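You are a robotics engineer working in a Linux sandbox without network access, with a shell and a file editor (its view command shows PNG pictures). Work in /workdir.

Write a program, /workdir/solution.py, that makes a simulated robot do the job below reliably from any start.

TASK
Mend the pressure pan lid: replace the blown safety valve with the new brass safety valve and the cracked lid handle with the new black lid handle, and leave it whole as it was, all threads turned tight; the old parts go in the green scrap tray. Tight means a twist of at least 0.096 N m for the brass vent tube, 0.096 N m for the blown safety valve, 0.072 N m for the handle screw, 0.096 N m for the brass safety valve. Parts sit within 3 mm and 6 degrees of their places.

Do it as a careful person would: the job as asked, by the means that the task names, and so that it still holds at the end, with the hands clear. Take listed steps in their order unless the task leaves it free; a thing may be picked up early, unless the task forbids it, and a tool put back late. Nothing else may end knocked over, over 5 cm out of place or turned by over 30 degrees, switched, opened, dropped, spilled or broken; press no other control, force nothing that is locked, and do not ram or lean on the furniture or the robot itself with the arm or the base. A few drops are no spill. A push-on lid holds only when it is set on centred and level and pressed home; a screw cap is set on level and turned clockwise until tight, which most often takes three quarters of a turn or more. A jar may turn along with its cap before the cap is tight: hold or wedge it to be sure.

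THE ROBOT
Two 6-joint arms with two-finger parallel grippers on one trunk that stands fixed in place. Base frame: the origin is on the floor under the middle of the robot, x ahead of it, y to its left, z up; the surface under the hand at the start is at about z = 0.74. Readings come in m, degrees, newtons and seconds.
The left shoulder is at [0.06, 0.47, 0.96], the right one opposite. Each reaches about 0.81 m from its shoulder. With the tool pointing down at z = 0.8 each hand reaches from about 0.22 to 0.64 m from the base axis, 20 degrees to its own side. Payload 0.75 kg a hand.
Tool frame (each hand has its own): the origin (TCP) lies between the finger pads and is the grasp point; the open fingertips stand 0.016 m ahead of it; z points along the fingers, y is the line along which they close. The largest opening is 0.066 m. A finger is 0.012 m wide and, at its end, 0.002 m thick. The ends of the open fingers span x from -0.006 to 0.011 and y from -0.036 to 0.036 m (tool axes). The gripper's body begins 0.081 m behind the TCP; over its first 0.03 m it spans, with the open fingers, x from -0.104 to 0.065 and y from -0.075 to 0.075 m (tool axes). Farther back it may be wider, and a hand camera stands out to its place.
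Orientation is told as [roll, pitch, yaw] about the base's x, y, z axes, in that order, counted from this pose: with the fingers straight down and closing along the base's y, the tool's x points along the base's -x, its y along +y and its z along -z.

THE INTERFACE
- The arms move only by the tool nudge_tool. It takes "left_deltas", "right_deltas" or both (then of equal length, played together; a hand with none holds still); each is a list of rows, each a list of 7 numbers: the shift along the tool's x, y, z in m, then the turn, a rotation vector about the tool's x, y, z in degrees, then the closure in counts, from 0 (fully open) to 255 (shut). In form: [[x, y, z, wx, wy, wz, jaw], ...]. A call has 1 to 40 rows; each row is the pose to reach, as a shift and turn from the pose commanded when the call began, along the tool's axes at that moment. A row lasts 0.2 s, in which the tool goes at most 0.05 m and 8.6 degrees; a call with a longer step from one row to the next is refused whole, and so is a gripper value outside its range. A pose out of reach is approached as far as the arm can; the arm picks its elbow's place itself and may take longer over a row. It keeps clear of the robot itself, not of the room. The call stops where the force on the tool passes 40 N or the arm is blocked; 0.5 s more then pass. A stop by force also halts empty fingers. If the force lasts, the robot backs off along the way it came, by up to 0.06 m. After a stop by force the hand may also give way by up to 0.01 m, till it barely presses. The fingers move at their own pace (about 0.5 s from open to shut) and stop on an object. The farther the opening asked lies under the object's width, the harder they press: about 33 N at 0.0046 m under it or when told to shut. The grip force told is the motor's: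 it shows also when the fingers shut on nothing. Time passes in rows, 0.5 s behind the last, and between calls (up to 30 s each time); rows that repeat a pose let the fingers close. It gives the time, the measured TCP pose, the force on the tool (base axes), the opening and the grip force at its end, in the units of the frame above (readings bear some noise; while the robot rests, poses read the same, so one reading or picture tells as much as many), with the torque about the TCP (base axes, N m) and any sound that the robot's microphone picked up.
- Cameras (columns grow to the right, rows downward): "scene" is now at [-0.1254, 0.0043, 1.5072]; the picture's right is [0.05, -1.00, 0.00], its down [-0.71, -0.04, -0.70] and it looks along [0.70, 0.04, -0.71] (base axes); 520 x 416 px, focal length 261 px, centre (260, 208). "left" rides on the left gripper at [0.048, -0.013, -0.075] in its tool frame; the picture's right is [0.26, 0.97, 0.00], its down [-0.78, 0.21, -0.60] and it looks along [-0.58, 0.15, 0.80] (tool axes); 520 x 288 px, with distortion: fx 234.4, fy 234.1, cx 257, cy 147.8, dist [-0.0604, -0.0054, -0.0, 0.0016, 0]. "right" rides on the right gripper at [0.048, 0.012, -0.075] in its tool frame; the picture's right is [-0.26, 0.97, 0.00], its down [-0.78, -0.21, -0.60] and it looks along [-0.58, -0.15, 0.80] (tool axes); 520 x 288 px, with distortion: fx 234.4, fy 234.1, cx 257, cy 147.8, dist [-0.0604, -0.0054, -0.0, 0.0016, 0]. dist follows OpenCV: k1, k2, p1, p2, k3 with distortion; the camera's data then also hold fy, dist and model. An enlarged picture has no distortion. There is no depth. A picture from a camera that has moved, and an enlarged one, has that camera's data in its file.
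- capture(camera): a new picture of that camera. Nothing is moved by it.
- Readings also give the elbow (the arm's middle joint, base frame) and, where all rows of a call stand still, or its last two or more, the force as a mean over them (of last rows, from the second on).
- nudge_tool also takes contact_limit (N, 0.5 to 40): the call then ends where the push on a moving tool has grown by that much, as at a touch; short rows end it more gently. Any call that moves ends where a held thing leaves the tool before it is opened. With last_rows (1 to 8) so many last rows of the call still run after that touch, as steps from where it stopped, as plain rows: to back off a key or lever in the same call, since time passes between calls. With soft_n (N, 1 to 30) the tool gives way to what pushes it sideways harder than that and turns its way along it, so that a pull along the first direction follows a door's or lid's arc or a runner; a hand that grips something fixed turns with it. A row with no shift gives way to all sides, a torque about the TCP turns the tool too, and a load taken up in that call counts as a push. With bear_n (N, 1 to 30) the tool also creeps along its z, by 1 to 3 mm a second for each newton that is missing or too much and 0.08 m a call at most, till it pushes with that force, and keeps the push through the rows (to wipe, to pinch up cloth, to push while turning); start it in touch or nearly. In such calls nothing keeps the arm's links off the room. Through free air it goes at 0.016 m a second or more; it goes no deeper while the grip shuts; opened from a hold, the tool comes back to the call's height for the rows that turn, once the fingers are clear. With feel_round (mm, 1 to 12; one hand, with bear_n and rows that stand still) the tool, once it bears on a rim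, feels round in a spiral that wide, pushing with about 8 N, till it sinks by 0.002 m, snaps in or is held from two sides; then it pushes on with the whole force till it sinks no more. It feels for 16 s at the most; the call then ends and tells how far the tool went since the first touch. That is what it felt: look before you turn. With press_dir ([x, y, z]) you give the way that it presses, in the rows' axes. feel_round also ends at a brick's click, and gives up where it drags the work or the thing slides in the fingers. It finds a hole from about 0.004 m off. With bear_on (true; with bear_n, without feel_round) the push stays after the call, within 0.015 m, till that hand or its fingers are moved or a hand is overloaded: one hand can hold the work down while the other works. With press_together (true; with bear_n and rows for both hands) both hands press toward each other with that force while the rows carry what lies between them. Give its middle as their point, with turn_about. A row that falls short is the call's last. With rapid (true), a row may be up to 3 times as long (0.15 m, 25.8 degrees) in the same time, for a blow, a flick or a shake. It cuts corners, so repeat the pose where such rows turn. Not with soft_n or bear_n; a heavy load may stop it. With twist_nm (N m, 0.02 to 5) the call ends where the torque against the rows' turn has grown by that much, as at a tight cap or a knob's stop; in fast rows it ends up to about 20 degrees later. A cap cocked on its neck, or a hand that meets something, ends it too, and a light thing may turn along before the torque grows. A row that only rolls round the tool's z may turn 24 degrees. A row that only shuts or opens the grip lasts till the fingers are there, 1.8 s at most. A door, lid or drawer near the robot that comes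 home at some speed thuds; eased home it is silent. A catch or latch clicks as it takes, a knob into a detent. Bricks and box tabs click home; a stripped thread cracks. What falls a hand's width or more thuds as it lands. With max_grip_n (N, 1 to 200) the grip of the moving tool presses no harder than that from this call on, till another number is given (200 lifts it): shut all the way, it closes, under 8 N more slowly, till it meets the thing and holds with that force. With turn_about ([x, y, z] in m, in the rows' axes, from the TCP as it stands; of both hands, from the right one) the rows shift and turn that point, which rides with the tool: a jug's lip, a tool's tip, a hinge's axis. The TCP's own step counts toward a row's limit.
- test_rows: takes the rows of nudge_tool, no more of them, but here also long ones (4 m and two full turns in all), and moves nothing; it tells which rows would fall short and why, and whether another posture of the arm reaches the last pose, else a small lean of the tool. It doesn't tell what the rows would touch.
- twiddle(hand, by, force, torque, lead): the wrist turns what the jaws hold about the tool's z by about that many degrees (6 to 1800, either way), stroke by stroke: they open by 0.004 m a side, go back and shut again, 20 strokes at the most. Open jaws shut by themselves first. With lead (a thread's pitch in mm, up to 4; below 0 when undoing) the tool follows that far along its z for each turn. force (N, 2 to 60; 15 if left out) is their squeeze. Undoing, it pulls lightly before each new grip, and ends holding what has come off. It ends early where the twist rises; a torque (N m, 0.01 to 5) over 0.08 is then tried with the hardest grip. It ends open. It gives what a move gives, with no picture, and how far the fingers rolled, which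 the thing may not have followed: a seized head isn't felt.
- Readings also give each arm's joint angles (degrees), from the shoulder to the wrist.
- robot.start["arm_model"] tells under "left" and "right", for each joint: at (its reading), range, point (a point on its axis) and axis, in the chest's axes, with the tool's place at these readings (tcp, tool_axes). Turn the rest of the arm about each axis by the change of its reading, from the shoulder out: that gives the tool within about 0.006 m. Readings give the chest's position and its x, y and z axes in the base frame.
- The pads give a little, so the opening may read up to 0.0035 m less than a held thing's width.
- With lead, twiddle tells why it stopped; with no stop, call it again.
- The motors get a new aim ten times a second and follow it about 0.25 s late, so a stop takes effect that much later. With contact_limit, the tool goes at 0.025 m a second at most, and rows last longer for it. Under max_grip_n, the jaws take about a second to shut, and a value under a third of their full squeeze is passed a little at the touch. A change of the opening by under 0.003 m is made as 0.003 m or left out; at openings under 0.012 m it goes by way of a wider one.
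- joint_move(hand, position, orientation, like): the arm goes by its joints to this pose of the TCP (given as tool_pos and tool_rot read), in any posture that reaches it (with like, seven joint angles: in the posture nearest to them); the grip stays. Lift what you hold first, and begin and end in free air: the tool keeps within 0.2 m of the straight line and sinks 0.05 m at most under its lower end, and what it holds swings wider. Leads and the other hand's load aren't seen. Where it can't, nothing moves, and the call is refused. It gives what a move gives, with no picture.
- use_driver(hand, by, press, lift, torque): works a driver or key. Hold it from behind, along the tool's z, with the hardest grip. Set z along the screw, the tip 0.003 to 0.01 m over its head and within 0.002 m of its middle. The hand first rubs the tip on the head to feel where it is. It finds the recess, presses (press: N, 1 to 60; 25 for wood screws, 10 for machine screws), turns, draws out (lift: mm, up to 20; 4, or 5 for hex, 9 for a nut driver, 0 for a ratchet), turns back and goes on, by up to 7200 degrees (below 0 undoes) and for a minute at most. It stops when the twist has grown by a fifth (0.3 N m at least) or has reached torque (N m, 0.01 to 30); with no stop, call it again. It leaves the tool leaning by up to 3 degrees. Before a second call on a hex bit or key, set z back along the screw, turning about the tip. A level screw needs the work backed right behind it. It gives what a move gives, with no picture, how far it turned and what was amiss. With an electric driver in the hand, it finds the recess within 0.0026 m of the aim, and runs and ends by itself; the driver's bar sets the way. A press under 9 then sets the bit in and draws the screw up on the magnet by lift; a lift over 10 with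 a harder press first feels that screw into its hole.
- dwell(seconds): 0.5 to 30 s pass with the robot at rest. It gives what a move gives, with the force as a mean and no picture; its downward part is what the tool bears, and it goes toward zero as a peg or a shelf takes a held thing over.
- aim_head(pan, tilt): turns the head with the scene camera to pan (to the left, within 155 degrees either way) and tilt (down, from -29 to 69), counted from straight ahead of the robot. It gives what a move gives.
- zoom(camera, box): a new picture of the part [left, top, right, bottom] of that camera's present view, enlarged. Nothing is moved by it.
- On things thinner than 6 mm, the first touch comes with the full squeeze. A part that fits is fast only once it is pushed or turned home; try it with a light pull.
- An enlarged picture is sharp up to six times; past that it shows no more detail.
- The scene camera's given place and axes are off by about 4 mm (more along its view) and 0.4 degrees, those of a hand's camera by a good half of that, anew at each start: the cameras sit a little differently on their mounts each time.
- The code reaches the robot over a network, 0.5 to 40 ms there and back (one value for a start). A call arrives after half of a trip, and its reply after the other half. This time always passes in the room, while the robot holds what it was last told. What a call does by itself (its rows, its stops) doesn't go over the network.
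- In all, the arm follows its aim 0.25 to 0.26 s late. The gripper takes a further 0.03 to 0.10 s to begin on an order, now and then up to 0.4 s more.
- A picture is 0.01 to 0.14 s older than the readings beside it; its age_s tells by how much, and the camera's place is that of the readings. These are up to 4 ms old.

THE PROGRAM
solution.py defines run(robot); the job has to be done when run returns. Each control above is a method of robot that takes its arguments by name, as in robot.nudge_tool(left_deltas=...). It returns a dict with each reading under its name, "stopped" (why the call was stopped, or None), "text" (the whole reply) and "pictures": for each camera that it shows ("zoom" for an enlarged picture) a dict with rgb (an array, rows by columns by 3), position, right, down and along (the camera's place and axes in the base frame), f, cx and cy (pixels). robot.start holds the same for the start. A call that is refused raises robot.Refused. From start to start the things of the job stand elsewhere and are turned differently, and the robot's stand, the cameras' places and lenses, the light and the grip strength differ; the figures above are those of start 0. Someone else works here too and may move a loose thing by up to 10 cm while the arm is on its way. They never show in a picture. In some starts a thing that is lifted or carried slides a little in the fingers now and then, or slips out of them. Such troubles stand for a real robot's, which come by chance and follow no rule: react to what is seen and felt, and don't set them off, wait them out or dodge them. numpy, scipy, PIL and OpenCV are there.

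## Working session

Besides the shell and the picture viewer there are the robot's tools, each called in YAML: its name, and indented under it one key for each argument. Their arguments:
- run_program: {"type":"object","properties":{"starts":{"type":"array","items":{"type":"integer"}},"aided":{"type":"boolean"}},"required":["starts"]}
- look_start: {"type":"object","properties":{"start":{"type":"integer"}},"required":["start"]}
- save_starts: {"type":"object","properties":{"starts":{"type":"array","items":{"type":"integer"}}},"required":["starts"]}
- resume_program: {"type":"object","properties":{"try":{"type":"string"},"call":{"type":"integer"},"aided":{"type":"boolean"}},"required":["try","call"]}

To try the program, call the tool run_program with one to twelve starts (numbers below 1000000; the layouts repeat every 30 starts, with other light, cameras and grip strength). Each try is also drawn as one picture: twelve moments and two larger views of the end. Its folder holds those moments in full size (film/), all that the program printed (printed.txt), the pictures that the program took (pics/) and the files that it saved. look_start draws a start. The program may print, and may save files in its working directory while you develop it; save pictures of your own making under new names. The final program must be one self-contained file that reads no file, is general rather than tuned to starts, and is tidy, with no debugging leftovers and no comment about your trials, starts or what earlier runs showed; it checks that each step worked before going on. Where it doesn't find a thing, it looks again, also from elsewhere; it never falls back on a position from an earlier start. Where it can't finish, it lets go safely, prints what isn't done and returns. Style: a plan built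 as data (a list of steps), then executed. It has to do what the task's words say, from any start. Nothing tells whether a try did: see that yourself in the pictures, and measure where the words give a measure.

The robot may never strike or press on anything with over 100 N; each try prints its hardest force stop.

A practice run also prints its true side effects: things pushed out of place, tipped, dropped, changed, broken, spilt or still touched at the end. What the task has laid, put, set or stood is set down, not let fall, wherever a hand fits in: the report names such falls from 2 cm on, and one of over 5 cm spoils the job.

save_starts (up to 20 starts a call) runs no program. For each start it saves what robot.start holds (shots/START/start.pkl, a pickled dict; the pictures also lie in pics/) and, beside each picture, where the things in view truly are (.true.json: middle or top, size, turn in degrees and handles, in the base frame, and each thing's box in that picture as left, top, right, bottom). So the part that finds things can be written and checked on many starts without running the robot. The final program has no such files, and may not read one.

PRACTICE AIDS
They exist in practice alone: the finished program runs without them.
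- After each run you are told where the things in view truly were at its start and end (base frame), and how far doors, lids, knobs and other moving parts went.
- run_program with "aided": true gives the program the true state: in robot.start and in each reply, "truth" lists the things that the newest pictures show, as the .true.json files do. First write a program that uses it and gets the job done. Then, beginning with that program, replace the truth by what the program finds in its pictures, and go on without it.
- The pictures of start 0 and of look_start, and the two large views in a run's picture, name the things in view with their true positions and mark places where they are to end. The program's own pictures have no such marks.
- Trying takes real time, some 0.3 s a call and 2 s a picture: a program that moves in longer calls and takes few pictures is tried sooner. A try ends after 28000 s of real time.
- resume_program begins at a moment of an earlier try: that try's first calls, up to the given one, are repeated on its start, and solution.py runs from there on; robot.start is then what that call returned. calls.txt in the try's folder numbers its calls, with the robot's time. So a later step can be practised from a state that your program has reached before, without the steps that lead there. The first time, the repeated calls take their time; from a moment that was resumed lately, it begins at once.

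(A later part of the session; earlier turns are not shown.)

run_program:
  starts: [23,108,201,202,205,209,212,216]
  aided: true

```text
start 23: the program ran to its end; ended at 929 s after 523 calls; force stops 0; side effects: none; picture: runs/044_start23/film.png
truly, at the start (base frame, m): pressure pan lid middle [0.526, 0.167, 0.76], turned -117.0 degrees; black lid handle middle [0.545, 0.515, 0.773], turned 0.0 degrees; steel hand guard middle [0.485, 0.088, 0.801], turned -117.0 degrees; small whistle weight middle [0.531, 0.178, 0.802], turned -117.0 degrees; brass safety valve middle [0.574, 0.578, 0.749], turned 67.0 degrees; handle screw middle [0.492, 0.101, 0.785], turned -117.0 degrees; handle screw middle [0.481, 0.079, 0.785], turned -117.0 degrees; blown safety valve middle [0.51, 0.137, 0.779], turned -117.0 degrees; cracked lid handle middle [0.466, 0.049, 0.769], turned -117.0 degrees; scrap tray top [0.577, -0.201, 0.744], turned -100.0 degrees; cross screwdriver middle [0.545, 0.388, 0.759], turned 0.0 degrees; repair tray middle [0.545, 0.45, 0.76], turned -90.0 degrees; green scrap tray middle [0.577, -0.201, 0.755], turned -100.0 degrees
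truly, at the end (base frame, m): pressure pan lid middle [0.455, 0.185, 0.76], turned -108.0 degrees; black lid handle middle [0.545, 0.515, 0.773], turned 0.0 degrees; steel hand guard middle [0.573, 0.439, 0.755], turned -90.0 degrees; small whistle weight middle [0.459, 0.196, 0.802], turned -108.0 degrees; brass safety valve middle [0.574, 0.578, 0.749], turned 67.0 degrees; handle screw middle [0.476, 0.449, 0.755], turned -177.0 degrees; handle screw middle [0.514, 0.45, 0.755], turned 152.0 degrees; cracked lid handle middle [0.413, 0.058, 0.769], turned -108.0 degrees; scrap tray top [0.577, -0.201, 0.744], turned -100.0 degrees; repair tray middle [0.545, 0.45, 0.76], turned -90.0 degrees; cross screwdriver middle [0.545, 0.388, 0.759], turned 0.0 degrees
real
STOOD TRUE 546 515 773 y0 t0 1876
left: [] real 2271

start 108: the program ran to its end; ended at 913 s after 536 calls; force stops 0; side effects: none; picture: runs/044_start108/film.png
truly, at the start (base frame, m): pressure pan lid middle [0.398, 0.109, 0.76], turned -106.0 degrees; black lid handle middle [0.449, 0.469, 0.773], turned 5.0 degrees; steel hand guard middle [0.374, 0.024, 0.801], turned -106.0 degrees; small whistle weight middle [0.401, 0.12, 0.802], turned -106.0 degrees; brass safety valve middle [0.403, 0.527, 0.749], turned -3.0 degrees; handle screw middle [0.378, 0.037, 0.785], turned -106.0 degrees; handle screw middle [0.371, 0.014, 0.785], turned -106.0 degrees; cracked lid handle middle [0.361, -0.018, 0.769], turned -106.0 degrees; scrap tray top [0.424, -0.234, 0.744], turned -93.0 degrees; cross screwdriver middle [0.46, 0.343, 0.759], turned 5.0 degrees; green scrap tray middle [0.424, -0.234, 0.755], turned -93.0 degrees; repair tray middle [0.454, 0.405,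 0.76], turned -85.0 degrees
truly, at the end (base frame, m): pressure pan lid middle [0.381, 0.123, 0.76], turned -111.0 degrees; black lid handle middle [0.446, 0.47, 0.773], turned 5.0 degrees; steel hand guard middle [0.513, 0.4, 0.755], turned -175.0 degrees; small whistle weight middle [0.386, 0.134, 0.802], turned -111.0 degrees; cracked lid handle middle [0.332, 0.001, 0.769], turned -114.0 degrees; scrap tray top [0.424, -0.234, 0.744], turned -93.0 degrees; repair tray middle [0.452, 0.405, 0.76], turned -85.0 degrees; cross screwdriver middle [0.457, 0.343, 0.759], turned 5.0 degrees
real
STOOD TRUE 448 469 773 y5 t0 1864
left: [] real 2284

start 201: the program ran to its end; ended at 1182 s after 671 calls; force stops 0; side effects: none; picture: runs/044_start201/film.png
truly, at the start (base frame, m): pressure pan lid middle [0.447, 0.169, 0.76], turned -78.0 degrees; black lid handle middle [0.491, 0.524, 0.773], turned -1.0 degrees; steel hand guard middle [0.466, 0.083, 0.801], turned -78.0 degrees; small whistle weight middle [0.445, 0.181, 0.802], turned -78.0 degrees; brass safety valve middle [0.502, 0.316, 0.749], turned -122.0 degrees; handle screw middle [0.463, 0.097, 0.785], turned -78.0 degrees; blown safety valve middle [0.455, 0.136, 0.779], turned -78.0 degrees; cracked lid handle middle [0.476, 0.04, 0.769], turned -78.0 degrees; scrap tray top [0.491, -0.195, 0.744], turned -98.0 degrees; cross screwdriver middle [0.489, 0.397, 0.759], turned -1.0 degrees; repair tray middle [0.49, 0.459, 0.76], turned -91.0 degrees; green scrap tray middle [0.491, -0.195, 0.755], turned -98.0 degrees
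truly, at the end (base frame, m): pressure pan lid middle [0.411, 0.178, 0.76], turned -92.0 degrees; black lid handle middle [0.446, 0.61, 0.748], turned -6.0 degrees; steel hand guard middle [0.535, 0.463, 0.755], turned -91.0 degrees; small whistle weight middle [0.411, 0.19, 0.802], turned -92.0 degrees; brass safety valve middle [0.502, 0.315, 0.749], turned -122.0 degrees; handle screw middle [0.418, 0.462, 0.755], turned -121.0 degrees; handle screw middle [0.458, 0.459, 0.755], turned 158.0 degrees; cracked lid handle middle [0.406, 0.046, 0.769], turned -92.0 degrees; scrap tray top [0.491, -0.195, 0.744], turned -98.0 degrees; repair tray middle [0.488, 0.459, 0.76], turned -91.0 degrees; cross screwdriver middle [0.484, 0.387, 0.759], turned -16.0 degrees
injected
Setback in 'shove': the new handle is not where it was
shoved [  1.4 -79.8   0. ] -54 [([0.471, 0.343, 0.774], 159)]
Setback in 'stand the inner screw in the rack': the new handle is not where it was
STOOD TRUE 446 610 748 y-6 t13 1529
left: [] real 2569

start 202: the program ran to its end; ended at 1381 s after 735 calls; force stops 0; side effects: handle screw is still touched; picture: runs/044_start202/film.png
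truly, at the start (base frame, m): pressure pan lid middle [0.417, 0.199, 0.76], turned -62.0 degrees; black lid handle middle [0.494, 0.581, 0.773], turned 1.0 degrees; steel hand guard middle [0.459, 0.121, 0.801], turned -62.0 degrees; brass vent tube middle [0.411, 0.209, 0.787], turned -62.0 degrees; small whistle weight middle [0.411, 0.209, 0.802], turned -62.0 degrees; handle screw middle [0.452, 0.133, 0.785], turned -62.0 degrees; handle screw middle [0.463, 0.112, 0.785], turned -62.0 degrees; blown safety valve middle [0.433, 0.168, 0.779], turned -62.0 degrees; cracked lid handle middle [0.479, 0.082, 0.769], turned -62.0 degrees; scrap tray top [0.483, -0.151, 0.744], turned -103.0 degrees; green scrap tray middle [0.483, -0.151, 0.755], turned -103.0 degrees; cross screwdriver middle [0.495, 0.454, 0.759], turned 0.0 degrees; repair tray middle [0.494, 0.516, 0.76], turned -90.0 degrees
truly, at the end (base frame, m): pressure pan lid middle [0.413, 0.209, 0.76], turned -82.0 degrees; black lid handle middle [0.437, 0.668, 0.748], turned -3.0 degrees; steel hand guard middle [0.426, 0.122, 0.801], turned -87.0 degrees; small whistle weight middle [0.411, 0.22, 0.802], turned -82.0 degrees; handle screw middle [0.424, 0.513, 0.755], turned -62.0 degrees; handle screw middle [0.464, 0.514, 0.765], turned 144.0 degrees; cracked lid handle middle [0.429, 0.078, 0.769], turned -85.0 degrees; scrap tray top [0.483, -0.151, 0.744], turned -103.0 degrees; repair tray middle [0.495, 0.515, 0.76], turned -89.0 degrees; cross screwdriver middle [0.496, 0.453, 0.759], turned -1.0 degrees
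injected
shoved [-28.9 -66.7   0. ] -54 [([0.482, 0.523, 0.773], 86)]
Setback in 'stand the inner screw in the rack': the new handle is not where it was
STOOD TRUE 437 668 748 y-3 t13 2092
halted; real 2952

start 205: the program ran to its end; ended at 1593 s after 925 calls; force stops 0; side effects: none; picture: runs/044_start205/film.png
truly, at the start (base frame, m): pressure pan lid middle [0.437, 0.231, 0.76], turned -70.0 degrees; black lid handle middle [0.484, 0.586, 0.773], turned -1.0 degrees; steel hand guard middle [0.468, 0.148, 0.801], turned -70.0 degrees; brass vent tube middle [0.433, 0.242, 0.787], turned -70.0 degrees; small whistle weight middle [0.433, 0.242, 0.802], turned -70.0 degrees; brass safety valve middle [0.361, 0.5, 0.753], turned 10.0 degrees; handle screw middle [0.463, 0.161, 0.785], turned -70.0 degrees; handle screw middle [0.472, 0.139, 0.785], turned -70.0 degrees; blown safety valve middle [0.449, 0.199, 0.779], turned -70.0 degrees; cracked lid handle middle [0.483, 0.107, 0.769], turned -70.0 degrees; scrap tray top [0.531, -0.131, 0.744], turned -85.0 degrees; cross screwdriver middle [0.481, 0.459, 0.759], turned -1.0 degrees; green scrap tray middle [0.531, -0.131, 0.755], turned -85.0 degrees; repair tray middle [0.483, 0.521, 0.76], turned -91.0 degrees
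truly, at the end (base frame, m): pressure pan lid middle [0.438, 0.232, 0.76], turned -67.0 degrees; black lid handle middle [0.556, 0.372, 0.748], turned -3.0 degrees; steel hand guard middle [0.472, 0.15, 0.801], turned -67.0 degrees; small whistle weight middle [0.434, 0.242, 0.802], turned -67.0 degrees; brass safety valve middle [0.361, 0.5, 0.753], turned 10.0 degrees; cracked lid handle middle [0.489, 0.11, 0.769], turned -67.0 degrees; scrap tray top [0.531, -0.131, 0.744], turned -85.0 degrees; cross screwdriver middle [0.481, 0.459, 0.759], turned -1.0 degrees; repair tray middle [0.483, 0.521, 0.76], turned -91.0 degrees
injected
shoved [-25.4 -65.3   0. ] 0 [([0.458, 0.522, 0.76], 8)]
Setback in 'stand the inner screw in the rack': the repair tray is not where it was
Setback in 'stand the inner screw in the rack': no hand finds a way to take the inner screw there
Setback in 'stand the inner screw in the rack': no hand finds a way to take the inner screw there
halted; real 2950

start 209: the program ran to its end; ended at 1576 s after 782 calls; force stops 0; side effects: none; picture: runs/044_start209/film.png
truly, at the start (base frame, m): pressure pan lid middle [0.439, 0.102, 0.76], turned -72.0 degrees; black lid handle middle [0.443, 0.483, 0.773], turned 6.0 degrees; steel hand guard middle [0.466, 0.018, 0.801], turned -72.0 degrees; brass vent tube middle [0.436, 0.113, 0.787], turned -72.0 degrees; small whistle weight middle [0.436, 0.113, 0.802], turned -72.0 degrees; brass safety valve middle [0.279, 0.201, 0.749], turned 17.0 degrees; handle screw middle [0.462, 0.031, 0.785], turned -72.0 degrees; handle screw middle [0.469, 0.008, 0.785], turned -72.0 degrees; blown safety valve middle [0.45, 0.069, 0.779], turned -72.0 degrees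; cracked lid handle middle [0.48, -0.024, 0.769], turned -72.0 degrees; scrap tray top [0.474, -0.245, 0.744], turned -85.0 degrees; green scrap tray middle [0.474, -0.245, 0.755], turned -85.0 degrees; cross screwdriver middle [0.456, 0.357, 0.759], turned 6.0 degrees; repair tray middle [0.45, 0.418, 0.76], turned -84.0 degrees; pan lid leaflet middle [0.78, 0.058, 0.873], turned -80.0 degrees
truly, at the end (base frame, m): pressure pan lid middle [0.413, 0.166, 0.76], turned -94.0 degrees; black lid handle middle [0.305, -0.04, 0.755], turned 84.0 degrees; steel hand guard middle [0.407, 0.078, 0.801], turned -94.0 degrees; small whistle weight middle [0.414, 0.178, 0.802], turned -94.0 degrees; brass safety valve middle [0.279, 0.201, 0.749], turned 17.0 degrees; handle screw middle [0.282, 0.062, 0.744], turned 33.0 degrees; cracked lid handle middle [0.403, 0.034, 0.769], turned -94.0 degrees; scrap tray top [0.474, -0.245, 0.744], turned -85.0 degrees; repair tray middle [0.449, 0.419, 0.76], turned -84.0 degrees; cross screwdriver middle [0.456, 0.358, 0.759], turned 8.0 degrees
injected
shoved [ -6.5 -87.8   0. ] 54 [([0.453, 0.387, 0.759], 90)]
Setback in 'stand the inner screw in the rack': the new handle is not where it was
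Setback in 'stand the inner screw in the rack': the inner screw is not where it was
Setback in 'stand the inner screw in the rack': no hand finds a way to take the inner screw there
Setback in 'stand the inner screw in the rack': no hand finds a way to take the inner screw there
Setback in 'stand the inner screw in the rack': the inner screw is not where it was
Setback in 'stand the inner screw in the rack': no hand finds a way to take the inner screw there
left: ['stand the inner screw in the rack'] real 2811

start 212: the program ran to its end; ended at 1216 s after 700 calls; force stops 1, the hardest at 40 N; side effects: none; picture: runs/044_start212/film.png
truly, at the start (base frame, m): pressure pan lid middle [0.449, 0.103, 0.76], turned -117.0 degrees; black lid handle middle [0.456, 0.473, 0.773], turned -3.0 degrees; steel hand guard middle [0.408, 0.025, 0.801], turned -117.0 degrees; small whistle weight middle [0.454, 0.114, 0.802], turned -117.0 degrees; brass safety valve middle [0.266, 0.32, 0.749], turned 134.0 degrees; handle screw middle [0.415, 0.037, 0.785], turned -117.0 degrees; handle screw middle [0.404, 0.016, 0.785], turned -117.0 degrees; cracked lid handle middle [0.388, -0.014, 0.769], turned -117.0 degrees; scrap tray top [0.442, -0.237, 0.744], turned -82.0 degrees; cross screwdriver middle [0.45, 0.346, 0.759], turned -3.0 degrees; green scrap tray middle [0.442, -0.237, 0.755], turned -82.0 degrees; repair tray middle [0.453, 0.408, 0.76], turned -93.0 degrees
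truly, at the end (base frame, m): pressure pan lid middle [0.418, 0.132, 0.76], turned -124.0 degrees; black lid handle middle [0.504, 0.562, 0.748], turned 3.0 degrees; steel hand guard middle [0.506, 0.411, 0.755], turned -92.0 degrees; brass vent tube middle [0.425, 0.141, 0.787], turned -124.0 degrees; small whistle weight middle [0.425, 0.141, 0.802], turned -124.0 degrees; brass safety valve middle [0.266, 0.32, 0.749], turned 134.0 degrees; handle screw middle [0.389, 0.41, 0.755], turned -116.0 degrees; handle screw middle [0.427, 0.409, 0.755], turned 11.0 degrees; blown safety valve middle [0.399, 0.103, 0.779], turned -124.0 degrees; cracked lid handle middle [0.343, 0.023, 0.769], turned -125.0 degrees; scrap tray top [0.442, -0.237, 0.744], turned -82.0 degrees; repair tray middle [0.457, 0.407, 0.76], turned -93.0 degrees; cross screwdriver middle [0.454, 0.345, 0.759], turned -3.0 degrees
injected
shoved [ -6.9 -57.5   0. ] 0 [([0.442, 0.419, 0.76], 8)]
Setback in 'stand the inner screw in the rack': the new handle is not where it was
STOOD TRUE 504 562 748 y3 t13 1368
Setback in 'stand the outer screw in the rack': the outer screw is not free yet
left: [] real 2943

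start 216: the program ran to its end; ended at 1464 s after 745 calls; force stops 0; side effects: none; picture: runs/044_start216/film.png
truly, at the start (base frame, m): pressure pan lid middle [0.467, 0.08, 0.76], turned -109.0 degrees; black lid handle middle [0.429, 0.436, 0.773], turned 6.0 degrees; steel hand guard middle [0.438, -0.003, 0.801], turned -109.0 degrees; small whistle weight middle [0.471, 0.091, 0.802], turned -109.0 degrees; brass safety valve middle [0.304, 0.38, 0.753], turned 146.0 degrees; handle screw middle [0.443, 0.01, 0.785], turned -109.0 degrees; handle screw middle [0.435, -0.013, 0.785], turned -109.0 degrees; blown safety valve middle [0.456, 0.048, 0.779], turned -109.0 degrees; cracked lid handle middle [0.424, -0.045, 0.769], turned -109.0 degrees; scrap tray top [0.426, -0.296, 0.744], turned -94.0 degrees; cross screwdriver middle [0.443, 0.309, 0.759], turned 6.0 degrees; green scrap tray middle [0.426, -0.296, 0.755], turned -94.0 degrees; repair tray middle [0.436, 0.371, 0.76], turned -84.0 degrees; pan lid leaflet middle [0.744, 0.014, 0.873], turned -89.0 degrees
truly, at the end (base frame, m): pressure pan lid middle [0.425, 0.131, 0.76], turned -126.0 degrees; black lid handle middle [0.368, -0.084, 0.755], turned -95.0 degrees; steel hand guard middle [0.373, 0.059, 0.801], turned -126.0 degrees; small whistle weight middle [0.431, 0.14, 0.802], turned -126.0 degrees; brass safety valve middle [0.303, 0.38, 0.753], turned 146.0 degrees; cracked lid handle middle [0.347, 0.024, 0.769], turned -126.0 degrees; scrap tray top [0.425, -0.298, 0.744], turned -94.0 degrees; green scrap tray middle [0.425, -0.298, 0.755], turned -94.0 degrees; pan lid leaflet middle [0.744, 0.014, 0.873], turned -89.0 degrees; cross screwdriver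 middle [0.443, 0.309, 0.759], turned 6.0 degrees; repair tray middle [0.436, 0.371, 0.76], turned -84.0 degrees
injected
shoved [ -2.1 -64.5   0. ] -54 [([0.441, 0.386, 0.771], 86)]
Setback in 'stand up': the new handle is not where it was
Setback in 'stand up': the new handle is not where it was
Setback in 'stand up': the right hand does not get to its place
Setback in 'stand up': the right hand does not get to its place
halted; real 2951
```

```bash
cd /workdir; for s in 205 209 216; do echo == $s; sed -n '/STEP 4 /,$p' runs/044_start$s/log.txt | grep '>>>\|ROLL\|ROOM\|TAKE\|PUT\|TIPP\|SEARCH\|FOUND\|STOPPED\|REFUSED\|SOUND\|gone\|SET DOWN\|located\|BUG' | cut -c1-165 | head -48; done
```

```text
== 205
#251  TAKE left inner screw cost 1.0 lean 0 open 23 tip [ 0.  -2.8 -2.5] q [ 36.  43.  72.   2.  68. -16.]
#274  PUT left inner screw repair tray [-70.4   0.   22. ] 30 cost 0.2 lean 1 open 23 q [ -8.  25. 116.   0.  41. -65.]
#279 >>> Setback in 'stand the inner screw in the rack': the repair tray is not where it was
#297   SET DOWN inner screw 18 None True
#322 located repair tray [491.9 522.8 740. ] y-1.4 [50. 49. 49. 49. 50. 46. 48. 50. 21. 21. 22. 21. 13. 20. 20. 20. 51. 52. 52. 52. 44. 44. 44. 43. 21. 21. 19. 19. 2
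#327 SEARCH new handle [([458.0, 522.0, 760.0], 8)]
#358 FOUND new handle repair tray [465.2 522.5 755.5] t9
#358 SEARCH inner screw [([338.0, 94.0, 743.0], 82), ([476.0, 141.0, 785.0], 0)]
#491 FOUND inner screw None [346.8  97.4 745.5] t82
#491 SEARCH new valve [([361.0, 500.0, 753.0], 180)]
#494 FOUND new valve repair tray [370.4 499.7 749.6] t177
#497  TAKE left new handle cost 0.3 lean 2 open 44 tip [114.3   0.   38.2] q [-10.  26. 114.   1.  40. -18.]
#516  PUT left new handle None [430.7 375.  688.8] 0 cost 0.2 lean 7 open 45 q [10. 38. 92.  4. 45. 10.]
#537  TAKE left inner screw cost 24.5 lean 27 open 15 tip [ 4.6 -0.   4.2] q [ 61.  58.  61. -16.  86. -29.]
#615  PUT left inner screw None [339.5 353.1 744.5] -65 cost 1.9 lean 28 open 23 q [ 40.  28. 123. -31.  50. -25.]
#630 >>> Setback in 'stand the inner screw in the rack': no hand finds a way to take the inner screw there
#638 SEARCH inner screw [([476.0, 141.0, 785.0], 0)]
#783 FOUND inner screw None [452.6 373.7 747.8] t133
#786 >>> Setback in 'stand the inner screw in the rack': no hand finds a way to take the inner screw there
#794 SEARCH inner screw [([333.0, 358.0, 743.0], 82), ([476.0, 141.0, 785.0], 0)]
#925 >>> halted; real 2950
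== 209
#233  TAKE left inner screw cost 0.5 lean 0 open 23 tip [ 0.  -2.8 -2.5] q [ 48.  44.  70.  -2.  69. -31.]
#264  PUT left inner screw repair tray [-70.4   0.   22. ] 0 cost 0.1 lean 1 open 23 q [ 12.  22. 122.  -3.  40. -67.]
#269   gone True
#269 >>> Setback in 'stand the inner screw in the rack': the new handle is not where it was
#286   SET DOWN inner screw 17 None True
#294 SEARCH new handle [([453.0, 387.0, 759.0], 90)]
#349 FOUND new handle repair tray [460.1 400.1 756.9] t90
#349 SEARCH inner screw [([291.0, 62.0, 743.0], 82), ([406.0, 68.0, 785.0], 0)]
#435 FOUND inner screw None [287.3 213.7 764.2] t160
#438  TAKE left new handle cost 4.3 lean 1 open 29 tip [240.5   8.   10.5] q [  6.  44.  81.  -1.  57. 124.]
#468  PUT left new handle None [ 354.  -173.9  754.8] 90 cost 0.6 lean 2 open 31 q [  57.   43.   84.   -2.   54. -123.]
#494 >>> Setback in 'stand the inner screw in the rack': the inner screw is not where it was
#502 SEARCH inner screw [([282.0, 62.0, 744.0], 89), ([406.0, 68.0, 785.0], 0)]
#554 FOUND inner screw None [285.6 208.5 747.4] t160
#563 >>> Setback in 'stand the inner screw in the rack': no hand finds a way to take the inner screw there
#571 SEARCH inner screw [([282.0, 62.0, 744.0], 89), ([406.0, 68.0, 785.0], 0)]
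#651 FOUND inner screw None [293.1  70.7 740.9] t81
#658 >>> Setback in 'stand the inner screw in the rack': no hand finds a way to take the inner screw there
#666 SEARCH inner screw [([282.0, 62.0, 744.0], 89), ([406.0, 68.0, 785.0], 0)]
#759 FOUND inner screw None [286.2 214.5 765.9] t160
#762 >>> Setback in 'stand the inner screw in the rack': the inner screw is not where it was
#770 SEARCH inner screw [([282.0, 62.0, 744.0], 89), ([406.0, 68.0, 785.0], 0)]
#773 FOUND inner screw None [285.3 213.2 765.3] t162
#777 >>> Setback in 'stand the inner screw in the rack': no hand finds a way to take the inner screw there
#782 >>> left: ['stand the inner screw in the rack'] real 2811
== 216
#219  TAKE left inner screw cost 0.5 lean 0 open 23 tip [ 0.  -2.8 -2.5] q [ 51.  41.  75.   1.  63. -62.]
#240  PUT left inner screw repair tray [-70.4   0.   22. ] -30 cost 0.2 lean 1 open 23 q [ 20.  20. 126.  -1.  35. -92.]
#245   gone False
#276 >>> Setback in 'stand up': the new handle is not where it was
#281 SEARCH new handle [([440.0, 386.0, 771.0], 86)]
#298 FOUND new handle repair tray [442.  387.  760.2] t77
#301   ROOM right [[490.0, -105.0, -150], [415.0, -75.0, -120], [400.0, -45.0, -150]]
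#304  TAKE left new handle cost 6.7 lean 14 open 29 tip [240.5  -2.6  11.2] q [   6.   48.   74.   14.   66. -109.]
#323 >>> Setback in 'stand up': the new handle is not where it was
#331 SEARCH new handle [([427.0, 335.0, 778.0], 172)]
#350 FOUND new handle repair tray [429.  337.7 769.9] t178
#365   ROOM right [[400.0, -105.0, -150], [445.0, -105.0, -150], [415.0, -60.0, -150], [445.0, -75.0, -120], [490.0, -105.0, -150], [355.0, -75.0, -120], [460.0, -60
#368  TAKE left new handle cost 5.3 lean 7 open 29 tip [240.5   1.2  12.6] q [ 13.  38.  85.   9.  57. -79.]
#390  PUT left new handle None [ 415.  -217.6  800.3] 90 cost 1.2 lean 10 open 31 q [55. 49. 65. -7. 59. 58.]
#416  TAKE right new handle cost 0.4 lean 4 open 44 tip [109.    0.   49.5] q [ 48.  47.  77.  -8.  59. 137.]
#436  PUT right new handle None [523.5 -33.7 800.3] -150 cost 0.8 lean 4 open 45 q [46. 49. 73. -1. 56. 13.]
#450  ROLL right cost 10.3 from [ -0.6  -0.3 -10. ] to [-0.6 -9.6 -2.9] TRUE 400 -111 766 y-155 t178
#450  TAKE right new handle cost 10.3 lean 43 open 29 tip [240.5  -0.7  13.5] q [ 31.  32. 116.  59.  51.  38.]
#481  ROLLED [ -0.6 -10.    0.5] TRUE 408 -133 755 y-159 t90
#483   ROOM left [[505.0, 510.0, 0]]
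#486  TAKE right new handle cost 4.7 lean 11 open 30 tip [110.5   6.1  44. ] q [42. 59. 54. -2. 81. 15.]
#504  PUT right new handle None [339.  -23.9 754.8] 90 cost 4.2 lean 13 open 29 q [ 65.  59.  55.   4.  57. 149.]
#518 >>> Setback in 'stand up': the right hand does not get to its place
#521  PUT right new handle None [ 459.  -218.9  754.8] 90 cost 0.5 lean 10 open 29 q [ 42.  44.  87.   7.  46. 124.]
#533  PUT right new handle None [ 534.  -218.9  754.8] 90 cost 0.7 lean 10 open 29 q [ 37.  54.  67.   6.  56. 120.]
#556   SET DOWN new handle 38 None True
#567 SEARCH new handle [([490.0, -88.0, 755.0], 90)]
#574 FOUND new handle None [489.9 -74.6 770.3] t92
#577   ROOM left [[505.0, 510.0, 0]]
#580  TAKE right new handle cost 2.8 lean 15 open 30 tip [116.3   4.5  44. ] q [ 38.  47.  76.  10.  48. -61.]
#607  PUT right new handle None [339.  -23.9 754.8] 90 cost 3.0 lean 15 open 29 q [ 65.  58.  57.   6.  54. -31.]
#620 >>> Setback in 'stand up': the right hand does not get to its place
#623  PUT right new handle None [ 459.  -218.9  754.8] 90 cost 0.5 lean 14 open 29 q [ 42.  42.  89.  12.  42. -60.]
#634  PUT right new handle None [ 534.  -218.9  754.8] 90 cost 0.6 lean 15 open 29 q [ 37.  52.  69.  10.  52. -62.]
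#658   SET DOWN new handle 38 None True
#669 SEARCH new handle [([490.0, -96.0, 755.0], 90)]
#676 FOUND new handle None [490.6 -82.5 769.4] t92
#679   ROOM left [[505.0, 510.0, 0]]
#682  TAKE right new handle cost 0.9 lean 2 open 30 tip [109.    5.5  44. ] q [ 42.  52.  66.  -6.  63. 132.]
#703  PUT right new handle None [341.   68.9 754.8] -90 cost 1.5 lean 3 open 29 q [ 55.  53.  64.  -7.  65. -35.]
#732  TAKE left new handle cost 7.3 lean 16 open 30 tip [116.3   4.5  44. ] q [ 54.  62.  45.  13.  62. -44.]
#745 >>> halted; real 2951
```

```bash
cd /workdir; for d in runs/042_*; do echo $d $(tail -1 $d/calls.txt | cut -c1-40) $(stat -c %y $d/calls.txt | cut -c12-19) first $(stat -c %y $(ls $d/pics/* | head -1) | cut -c12-19) last $(stat -c %y $(ls $d/pics/* | tail -1) | cut -c12-19); done; for s in 201 202 212; do echo == $s; sed -n '/STEP 4 /,/STEP 5/p' runs/044_start$s/log.txt | grep '>>>\|TAKE\|PUT\|SEARCH\|FOUND\|STOPPED\|SOUND\|SET DOWN' | cut -c1-140 | head -16; done; grep '>>>\|SEARCH\|FOUND\|SOUND' runs/044_start201/log.txt | head -9 | cut -c1-140; grep -B3 STOPPED runs/044_start212/log.txt | cut -c1-150
```

```text
runs/042_start108 2042 5553.8 s nudge_tool 00:00:00 first 00:00:00 last 00:00:00
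runs/042_start109 1734 2655.9 s nudge_tool 00:00:00 first 00:00:00 last 00:00:00
runs/042_start20 1456 2440.2 s nudge_tool 00:00:00 first 00:00:00 last 00:00:00
runs/042_start21 1631 2681.7 s nudge_tool 00:00:00 first 00:00:00 last 00:00:00
runs/042_start22 1663 2857.1 s nudge_tool 00:00:00 first 00:00:00 last 00:00:00
runs/042_start23 806 1471.8 s nudge_tool 00:00:00 first 00:00:00 last 00:00:00
runs/042_start24 1577 2579.8 s nudge_tool 00:00:00 first 00:00:00 last 00:00:00
runs/042_start25 1715 2721.0 s nudge_tool 00:00:00 first 00:00:00 last 00:00:00
runs/042_start26 1886 2932.6 s nudge_tool 00:00:00 first 00:00:00 last 00:00:00
runs/042_start27 1838 2866.7 s nudge_tool 00:00:00 first 00:00:00 last 00:00:00
runs/042_start28 1550 2604.5 s nudge_tool 00:00:00 first 00:00:00 last 00:00:00
runs/042_start29 1878 2880.2 s nudge_tool 00:00:00 first 00:00:00 last 00:00:00
== 201
#259 >>> Setback in 'stand the inner screw in the rack': the new handle is not where it was
#262 SEARCH new handle [([471.0, 343.0, 774.0], 159)]
#279 FOUND new handle None [465.3 344.1 773. ] t160
#283  TAKE left inner screw cost 0.5 lean 0 open 23 tip [ 0.  -2.8 -2.5] q [ 47.  41.  77.  -0.  62. -37.]
#302  PUT left inner screw repair tray [-70.4   0.   22. ] 30 cost 0.2 lean 1 open 23 q [  2.  24. 118.  -1.  37. -60.]
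== 202
#281  TAKE left inner screw cost 0.4 lean 0 open 23 tip [ 0.  -2.8 -2.5] q [ 43.  39.  80.  -1.  63. -32.]
#314  PUT left inner screw repair tray [-70.4   0.   22. ] 30 cost 0.2 lean 1 open 23 q [ -6.  25. 116.  -2.  40. -67.]
#319 >>> Setback in 'stand the inner screw in the rack': the new handle is not where it was
#339   SET DOWN inner screw 20 None True
#347 SEARCH new handle [([482.0, 523.0, 773.0], 86)]
#411 FOUND new handle repair tray [486.6 524.8 761.2] t90
#411 SEARCH inner screw [([526.0, 348.0, 751.0], 0)]
#414 FOUND inner screw None [530.7 346.6 751. ] t0
#417  TAKE left new handle cost 4.5 lean 7 open 29 tip [240.5  -8.3   5.2] q [-1. 48. 71. -8. 61. 63.]
#473  PUT left new handle None [301.1 689.  754.8] 0 cost 0.5 lean 7 open 31 q [-27.  50.  68.   6.  66.  58.]
#493  TAKE left inner screw cost 0.4 lean 0 open 23 tip [ 2.4 -1.4 -2.5] q [15. 42. 84. -1. 56. 14.]
#508  PUT left inner screw repair tray [-70.4   0.   22. ] 30 cost 0.1 lean 1 open 23 q [ -6.  25. 115.  -3.  41.  -7.]
== 212
#237  TAKE left inner screw cost 0.6 lean 0 open 23 tip [ 0.  -2.8 -2.5] q [ 51.  43.  73.   3.  64. -63.]
#264  PUT left inner screw repair tray [-70.4   0.   22. ] 0 cost 0.3 lean 1 open 23 q [  9.  19. 127.   3.  33. -84.]
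#269 >>> Setback in 'stand the inner screw in the rack': the new handle is not where it was
#288   SET DOWN inner screw 19 None True
#296 SEARCH new handle [([442.0, 419.0, 760.0], 8)]
#315 FOUND new handle repair tray [445.  428.7 754.6] t8
#315 SEARCH inner screw [([368.0, 49.0, 785.0], 0)]
#319 FOUND inner screw None [301.6 247.2 751. ] t0
#322  TAKE left new handle cost 0.6 lean 5 open 44 tip [113.5   0.   37.9] q [  6.  26. 114.   2.  45.  -4.]
#337  PUT left new handle None [370.7 570.  688.8] 0 cost 0.1 lean 2 open 45 q [-13.  34. 101.   3.  47. -13.]
#359  TAKE left inner screw cost 0.4 lean 1 open 23 tip [ 2.4 -1.4 -2.5] q [ 42.  22. 124.   4.  35.   8.]
#371  PUT left inner screw repair tray [-70.4   0.   22. ] 0 cost 0.3 lean 2 open 23 q [ 11.  22. 124.  -1.  34. -19.]
#0 >>> injected
#27 SEARCH new valve [([502.0, 316.0, 749.0], 180)]
#44 FOUND new valve None [497.2 316.5 749.2] t179
#45 SOUND ['heard: thud']
#47 >>> Setback in 'shove': the new handle is not where it was
#47 SEARCH new handle [([480.0, 426.0, 779.0], 172)]
#64 FOUND new handle repair tray [474.6 425.5 776.3] t171
#91 >>> shoved [  1.4 -79.8   0. ] -54 [([0.471, 0.343, 0.774], 159)]
#259 >>> Setback in 'stand the inner screw in the rack': the new handle is not where it was
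#474   refit l outer screw 0.81 n208 w0 moved [ 0.  -0.4 -0.1  0.2  0.5  0. ] on lid [110.1  -0.4  54. ] y117 t0 TRUE 366 48 787 y-58 t0
#474   engage 2 rise 2.0 wound 1322 tip [-0.1  0.4 54.3]
#475     strokes 5 19 -19.0 xyz [374.7  51.3 794.8] F [-1.   0.9  2. ] op 8.0 T -0.10 real 1840
#476 STOPPED stopped in row 1 (left hand): the force on the tool passed its limit at 40 N (the readings are from after the stop); the commanded pose i
```

```bash
cd /workdir; ls src old; wc src/*; cat src/80_job.py
```

```text
old:
solution_042.py
src_035.tgz
src_038.tgz
src_040.tgz
src_041.tgz
src_042.tgz

src:
10_geom.py
20_vision.py
30_models.py
40_arm.py
50_things.py
60_bench.py
65_find.py
70_handling.py
80_job.py
90_plan.py
   213   1016   7912 src/10_geom.py
   289   2143  16426 src/20_vision.py
    76    689   4513 src/30_models.py
   424   2540  21166 src/40_arm.py
   168   1247   8676 src/50_things.py
   229   1672  13581 src/60_bench.py
   264   1929  16199 src/65_find.py
   544   3429  28657 src/70_handling.py
   335   2001  16860 src/80_job.py
    67    352   2948 src/90_plan.py
  2609  17018 136938 total


# ---------------------------------------------------------------- the steps of the job

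FACE = MM * np.stack([*np.meshgrid(*[np.linspace(-3.2, 3.2, 64)] * 2), np.full((64, 64), 4.0)], -1)


def face_disc(radius):
    return np.repeat(np.linalg.norm(FACE[..., :2], axis=-1, keepdims=True) < radius, 3, -1).astype(np.float32)


def face_of(view, head):
    """The fine detail in the top of a screw's head, as if seen from straight above."""
    tone, disc = tone_of(view.read(view.smooth, view.project(carry(head, FACE)))), face_disc(2.6 * MM)
    return tone - cv2.GaussianBlur(tone * disc, (0, 0), 2.5) / (cv2.GaussianBlur(disc, (0, 0), 2.5) + 1e-6)


def sameness(before, after):
    """Near 1 where the cross in a screw's head has not turned between two looks."""
    disc = face_disc(2.5 * MM)
    return cv2.matchTemplate(before, after[5:-5, 5:-5], cv2.TM_CCORR_NORMED, mask=disc[5:-5, 5:-5]).max()


class Job(Hands):
    """Each step first sees what is left of it to do, so that it can be tried again."""

    def survey(self):
        for arm in self.arms:
            if not arm.calibrated:
                arm.calibrate()
        for base in self.bases:
            if base.seat is None:
                self.locate(base)
        self.map_table()
        self.visit(self.left, self.tray)
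        if self.things["new valve"] not in self.known():
            self.search(self.things["new valve"])

    def empty_hands(self):
        for arm in self.arms:
            thing = self.held(arm)
            if thing:
                self.set_down(arm, thing)
            if arm.height() < TABLE + 0.1:
                arm.bear()
                self.withdraw(arm, max(arm.opening + 6 * MM, 0.014) if arm.jaw == SHUT else None)

    def recover(self):
        """After a setback: free the hands, and find what has gone astray."""
        for arm in self.arms:
            arm.shunned += [arm.place] if arm.height() < TABLE + 0.1 else []
        self.empty_hands()
        for base in self.bases:
            if base.lost:
                self.regain(base)
        riders, guard = self.whole(self.lid)[0], self.plates[-1]
        if guard in riders and sum(thing.kind is SCREWS for thing in riders) < 2:
            self.visit(self.left, guard)
        for thing in sorted(self.things.values(), key=attrgetter("kind.size"), reverse=True):
            if thing.lost:
                self.search(thing)
        if self.home is not None and self.beyond(self.lid.place) > 0.035:
            self.pull_in()

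    def regain(self, base):
        """Find a tray or the lid anew, and then each loose part on it by itself."""
        loose = [thing for thing in self.whole(base)[0] if thing.wound <= 0]
        self.locate(base)
        for thing in loose:
            thing.seen, thing.lost, thing.hints = False, True, [(base, thing.seat)]

    def beyond(self, place):
        """How far the lid's threads lie too far out for an upright left hand, with the lid at a place."""
        return max(self.left.distance(carry(place, post.seat[:3, 3])) for post in (OUTER, VENT)) - 0.52

    def pull_in(self):
        """Slide the lid to where the left hand can stand upright over its screws."""
        arm, lid = self.left, self.lid
        self.visit(arm, lid)
        self.home = lid.place if self.home is None else self.home

        def cost(place):
            far = self.right.distance(carry(place, (0.175, 0, 0))) - 0.58
            return (gap(place, lid.place)[0] / 0.1 + (gap(place, lid.place)[1] / 30) ** 2
                    + (max(self.beyond(place), 0) / 0.01) ** 2 + (max(far, 0) / 0.04) ** 2)

        if self.beyond(lid.place) > 0.018:
            options = [shift(x * MM, y * MM) @ lid.place @ spin(turned)
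                       for x, y, turned in product(range(-160, 21, 10), range(-60, 161, 10), range(-24, 25, 8))]
            self.drag_lid(next(place for place in sorted(options, key=cost) if self.can_slide(place)))
            if self.beyond(lid.place) > 0.035:
                raise Trouble("the lid is still too far away")

    def put_back(self):
        """Slide the lid to where it stood."""
        distance, angle = gap(self.lid.place, self.home)
        if (distance > 0.015 or angle > 8) and self.can_slide(self.home):
            self.drag_lid(self.home)

    def store(self, part, side, tray):
        """Set a part down in a tray, the same way up as it is."""
        arm, tray, kind = getattr(self, side), self.things[tray], part.kind
        if any(self.under(point) is not tray for point in carry(part.place, kind.body)):
            self.undo(part)
            rests = [rest for rest in kind.rests if abs(rest[2, 2] - part.place[2, 2]) < 0.55]
            seats = [seat for rest in rests for seat in self.free_seats(part, tray, rest, [arm])]
            self.bring(part, arm, Spot(tray, [seat @ spin(angle) for seat in seats for angle in kind.spins]))

    def shelve(self, part):
        """Stand a screw in the rack. The new handle goes on the table first if it lies in the way there."""
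        if part.holder is not self.tray or part.seat[2, 2] < 0.95:
            self.undo(part)
            rack, handle = self.rack(part), self.plates[0]
            hole = carry(rack.place(rack.seats[0]), [part.kind.foot])
            if self.room(hole, moved(handle.kind.model, handle.place))[0] < 0.03:
                rest = handle.kind.nearest_rest(handle.place)
                seats = self.free_seats(handle, None, rest, [self.left], margin=0.07, places=6)
                self.bring(handle, self.left, Spot(None, seats))
            self.bring(part, self.left, rack)

    def mount(self, part):
        """Put the handle on the lid's studs, or the guard on the handle. What lies over it has to come off first."""
        handle, guard = self.plates
        screws = [thing for thing in self.known() if thing.kind is SCREWS and thing.holder is self.lid]
        if part is guard:
            self.mount(handle)
        for attempt in range(4):
            if self.misfit(part) < (1.3 + 0.3 * attempt if part is guard else 3.0) * MM:
                return
            if part is guard and self.misfit(part) < 9 * MM:
                self.straighten(self.left, part)
            else:
                for screw in screws:
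                    self.shelve(screw)
                if part is handle and guard.holder is self.lid:
                    self.store(guard, "left", "repair tray")
                if part is handle:
                    self.stand_up(handle)
                self.bring(part, self.left, Spot(self.lid, [np.eye(4)], 0.0 if part is guard else STUDS))
            self.examine(self.left, self.lid, part.focus)
        raise Trouble(f"the {part.name} does not sit in its place")

    def stands(self, part, within=3 * MM):
        """Whether a screw or valve is in its hole."""
        if not part.post or part.holder is not self.lid:
            return False
        length = part.kind.thread.length
        return (np.linalg.norm((part.seat - part.post.seat)[:2, 3]) < within and part.seat[2, 2] > 0.97
                and part.rise < length + min(0.6 * (-part.kind.foot[2] - length), 3.5 * MM))

    def insert(self, part):
        """Stand a screw or valve straight in its hole, on the start of its thread."""
        thread, plates = part.kind.thread, self.plates if part.kind is SCREWS else []
        seats = [shift(0, 0, thread.length) @ part.post.seat @ spin(heading) for heading in range(0, 360, 30)]
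        for _ in range(4):
            if self.stands(part, 3 * MM if part.wound > 0 else min(0.9 + 0.25 * part.tries, 3) * MM):
                return
            if plates:
                self.mount(plates[-1])
            self.bring(part, self.left, Spot(self.lid, seats, -part.kind.foot[2] - thread.length, plates))
            part.tries += 1
        raise Trouble(f"the {part.name} does not stand in its hole")

    # ------------------------------------------------------------ turning

    def engage(self, part, sign):
        """Have the open fingers round a screw or valve. Gives the roll at which to grip it for a stroke.
        A screw's head is so flat that the fingertips have to rest on the guard while it is near its seat."""
        arm, post, thread = self.left, part.post, part.kind.thread
        slacks = [((0.6 * MM, 0.6 * MM, 1.5 * MM), (2, 2, 13 if thread.period else 0.1))]
        wide, rested = thread.opening + 7 * MM, 0.0

        def hover():
            return np.clip(0.8 * (part.rise - 1.6 * MM) if sign > 0 else 0.6 * (part.rise - 0.7 * MM), 0, 2.4 * MM)

        def tool():
            return self.lid.place @ pose((part.seat - post.seat)[:3, 3] * (1, 1, 0) + hover() * UP) @ post.tool

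        if np.greater(gap(arm.place, tool()), (8 * MM, 15)).any():
            self.approach(arm, part, tool, wide, slacks)
        for attempt in range(7):
            resting = not thread.period and hover() < 0.3 * MM
            if resting:
                if abs(arm.told[2, 3] - rested) > 0.25 * MM:
                    arm.sink(carry(tool(), TIP)[2] - 1.2 * MM, again=attempt > 0)
                arm.bear(post.rest)
                rested = arm.told[2, 3]
            view = self.examine(arm, part, slacks=slacks)[-1]
            miss = arm.miss(tool(), TIP)
            aside = np.linalg.norm(miss[:2])
            high = abs(miss[2]) > thread.leeway * (1.5 if resting else 1.1) + 0.1 * MM * attempt
            if aside < thread.leeway * (1 + 0.15 * attempt) and not high and abs(miss[5]) < 3:
                break
            if aside > 3 * MM or high and resting:
                arm.grip(wide)
                arm.plumb(carry(tool(), TIP)[2] + 4 * MM)
                arm.settle(shift(0, 0, 3 * MM) @ tool())
                self.descend(arm, tool())
            elif high:
                arm.plumb(carry(tool(), TIP)[2])
            arm.line_up(tool(), within=0.45 * thread.leeway)
        else:
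            raise Trouble(f"the fingers do not get round the {part.name}")
        arm.set_jaw(thread.opening)
        if thread.period:
            start = -0.4 * sign * post.half
            return start + wrap(yaw_of(arm.place) - yaw_of(part.place) - start, thread.period)
        part.face = face_of(view, pose(part.place[:3, 3], self.lid.place[:3, :3]))
        return -sign * post.half

    def wind(self, part, degrees):
        """Note that a part has been turned clockwise by so much."""
        thread = part.kind.thread
        rise = np.clip(part.rise - degrees / 360 * thread.pitch, 0, thread.length)
        part.seat = shift(0, 0, rise) @ part.post.seat @ spin(yaw_of(part.seat) - degrees)
        part.wound += degrees
        self.lid.stray = NUDGED

    def grips_it(self, part):
        return -2.6 * MM < self.left.opening - part.kind.thread.width < 3 * MM

    def let_go(self, part):
        """Open the fingers and roll back to the middle of the stroke."""
        self.left.grip(part.kind.thread.opening)
        self.left.roll(wrap(yaw_of(self.left.place) - yaw_of(self.lid.place @ part.post.tool)))

    def spin_to(self, part, sign, goal):
        """Turn a part that runs easily till `wound` has come to a goal. The part's height keeps that count honest.
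        Tells whether it got there."""
        arm, half, thread, idle = self.left, part.post.half, part.kind.thread, 0.0
        for _ in range(int(abs(goal - part.wound) / (10 * half)) + 4):
            if sign * (goal - part.wound) <= 0 or sign > 0 and idle > 600 and part.rise > thread.length - MM:
                break
            start = self.engage(part, sign)
            if (part.rise if sign > 0 else thread.length - part.rise) > 1.3 * MM:
                seen = 360 * (thread.length - part.rise + sign * 0.8 * MM) / thread.pitch
                idle += max(part.wound - seen, 0.0)
                part.wound = sign * min(sign * part.wound, sign * seen)
            rolled = 0.0
            for _ in range(2):
                count = int(np.clip(np.ceil(sign * (goal - part.wound) / (2 * half)), 1, 4 if thread.period else 5))
                starts = [start] + [-sign * half] * (count - 1)
                stopped = arm.strokes([angle - rolled for angle in starts], sign * half - rolled)
                sound = not stopped and self.grips_it(part)
                if sound or sign > 0:
                    self.wind(part, sum(sign * half - angle for angle in starts))
                if not sound or sign * (goal - part.wound) <= 0:
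                    break
                start, rolled = -sign * half, sign * half
            self.let_go(part)
        return sign * (goal - part.wound) <= 0

    def wrench(self, part, sign, needed):
        """Slow strokes with the lid pressed down: clockwise till so many have met the part's seat, the other way
        till so many have turned it. At its seat a valve stops the wrist or takes the lid along, and a screw
        stays behind in the fingers."""
        arm, post, thread = self.left, part.post, part.kind.thread
        start, count, limit = self.engage(part, sign), 0, dict(twist_nm=thread.twist) if sign > 0 else {}
        for stroke in range(int(700 / post.half)):
            heading, before, touching = yaw_of(self.lid.place), part.face, arm.touching
            arm.roll(start)
            arm.grip(0.0)
            sound, stopped, rolled = self.grips_it(part), None, 0.0
            if sound:
                arm.bear(thread.press + (min(stroke, 6) if sign < 0 else 0))
                rolled = yaw_of(arm.place)
                stopped = arm.roll(sign * post.half - start, pace=5.0, **limit)
                sound, rolled = self.grips_it(part), wrap(rolled - yaw_of(arm.place))
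                self.wind(part, rolled)
                arm.bear(post.rest if touching else 0)
            self.let_go(part)
            self.lid.stray = (2 * MM, 0.5 * post.half)
            start = self.engage(part, sign)
            if thread.period:
                turned = rolled - wrap(heading - yaw_of(self.lid.place))
                stuck = stopped or abs(rolled - turned) > 8
            else:
                stuck = sameness(before, part.face) > 0.39
                turned = 0.0 if stuck else rolled
            part.wound += turned - rolled
            if sound:
                count = count + 1 if bool(stuck) == (sign > 0) else max(count - 2, 0)
            if count == needed:
                return
        raise Trouble(f"the {part.name} does not {'get tight' if sign > 0 else 'come loose'}")

    def undo(self, part, goal=None):
        """Unscrew a part till so many degrees of its thread are left, or else till it stands loose in its hole."""
        if not self.stands(part):
            return
        goal = goal or -0.1 * part.full - 220
        if part.wound > part.full - 270:
            self.wrench(part, -1, 1 if part.kind.thread.period else 2)
        if part.wound > goal:
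            if not self.spin_to(part, -1, goal):
                raise Trouble(f"the {part.name} does not come out")
            self.withdraw(self.left, part.kind.thread.opening)

    def run_down(self, part, goal=None):
        """Screw a part in by so many degrees, or else till about its seat. One that doesn't catch its thread
        has to come out again."""
        self.insert(part)
        if not self.spin_to(part, 1, goal or part.full + (-130 if part.kind.thread.period else 130)):
            if part.rise > part.kind.thread.length - MM:
                self.shelve(part)
            raise Trouble(f"the {part.name} does not go in")

    def tighten(self, part):
        """Turn a part on till it is tight on its seat. One that sticks before its seat has to come out again."""
        self.run_down(part)
        self.wrench(part, 1, 2 if part.kind.thread.period else 4)
        if part.rise > 2 * MM:
            self.shelve(part)
            raise Trouble(f"the {part.name} stuck before its seat")
        part.seat, part.wound = part.post.seat @ spin(yaw_of(part.seat)), part.full
        self.withdraw(self.left, part.kind.thread.opening)

    def askew(self, plate):
        """Whether the handle or the guard lies off its place by more than is safe."""
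        distance, angle = gap(plate.seat @ pose(plate.kind.middle), pose(plate.kind.middle))
        return max(distance / (2.1 * MM), angle / 3.4) > 1 + 0.15 * plate.tries

    def clamp(self, part):
        """Tighten a screw on the handle and the guard. Where they turn askew, ease it and set them straight."""
        while True:
            self.tighten(part)
            self.examine(self.left, self.lid, part.focus)
            plates = list(filter(self.askew, self.plates))
            if not plates:
                return
            self.wrench(part, -1, 3)
            self.withdraw(self.left, part.kind.thread.opening)
            for plate in plates:
                plate.tries += 1
                self.straighten(self.left, plate)
```

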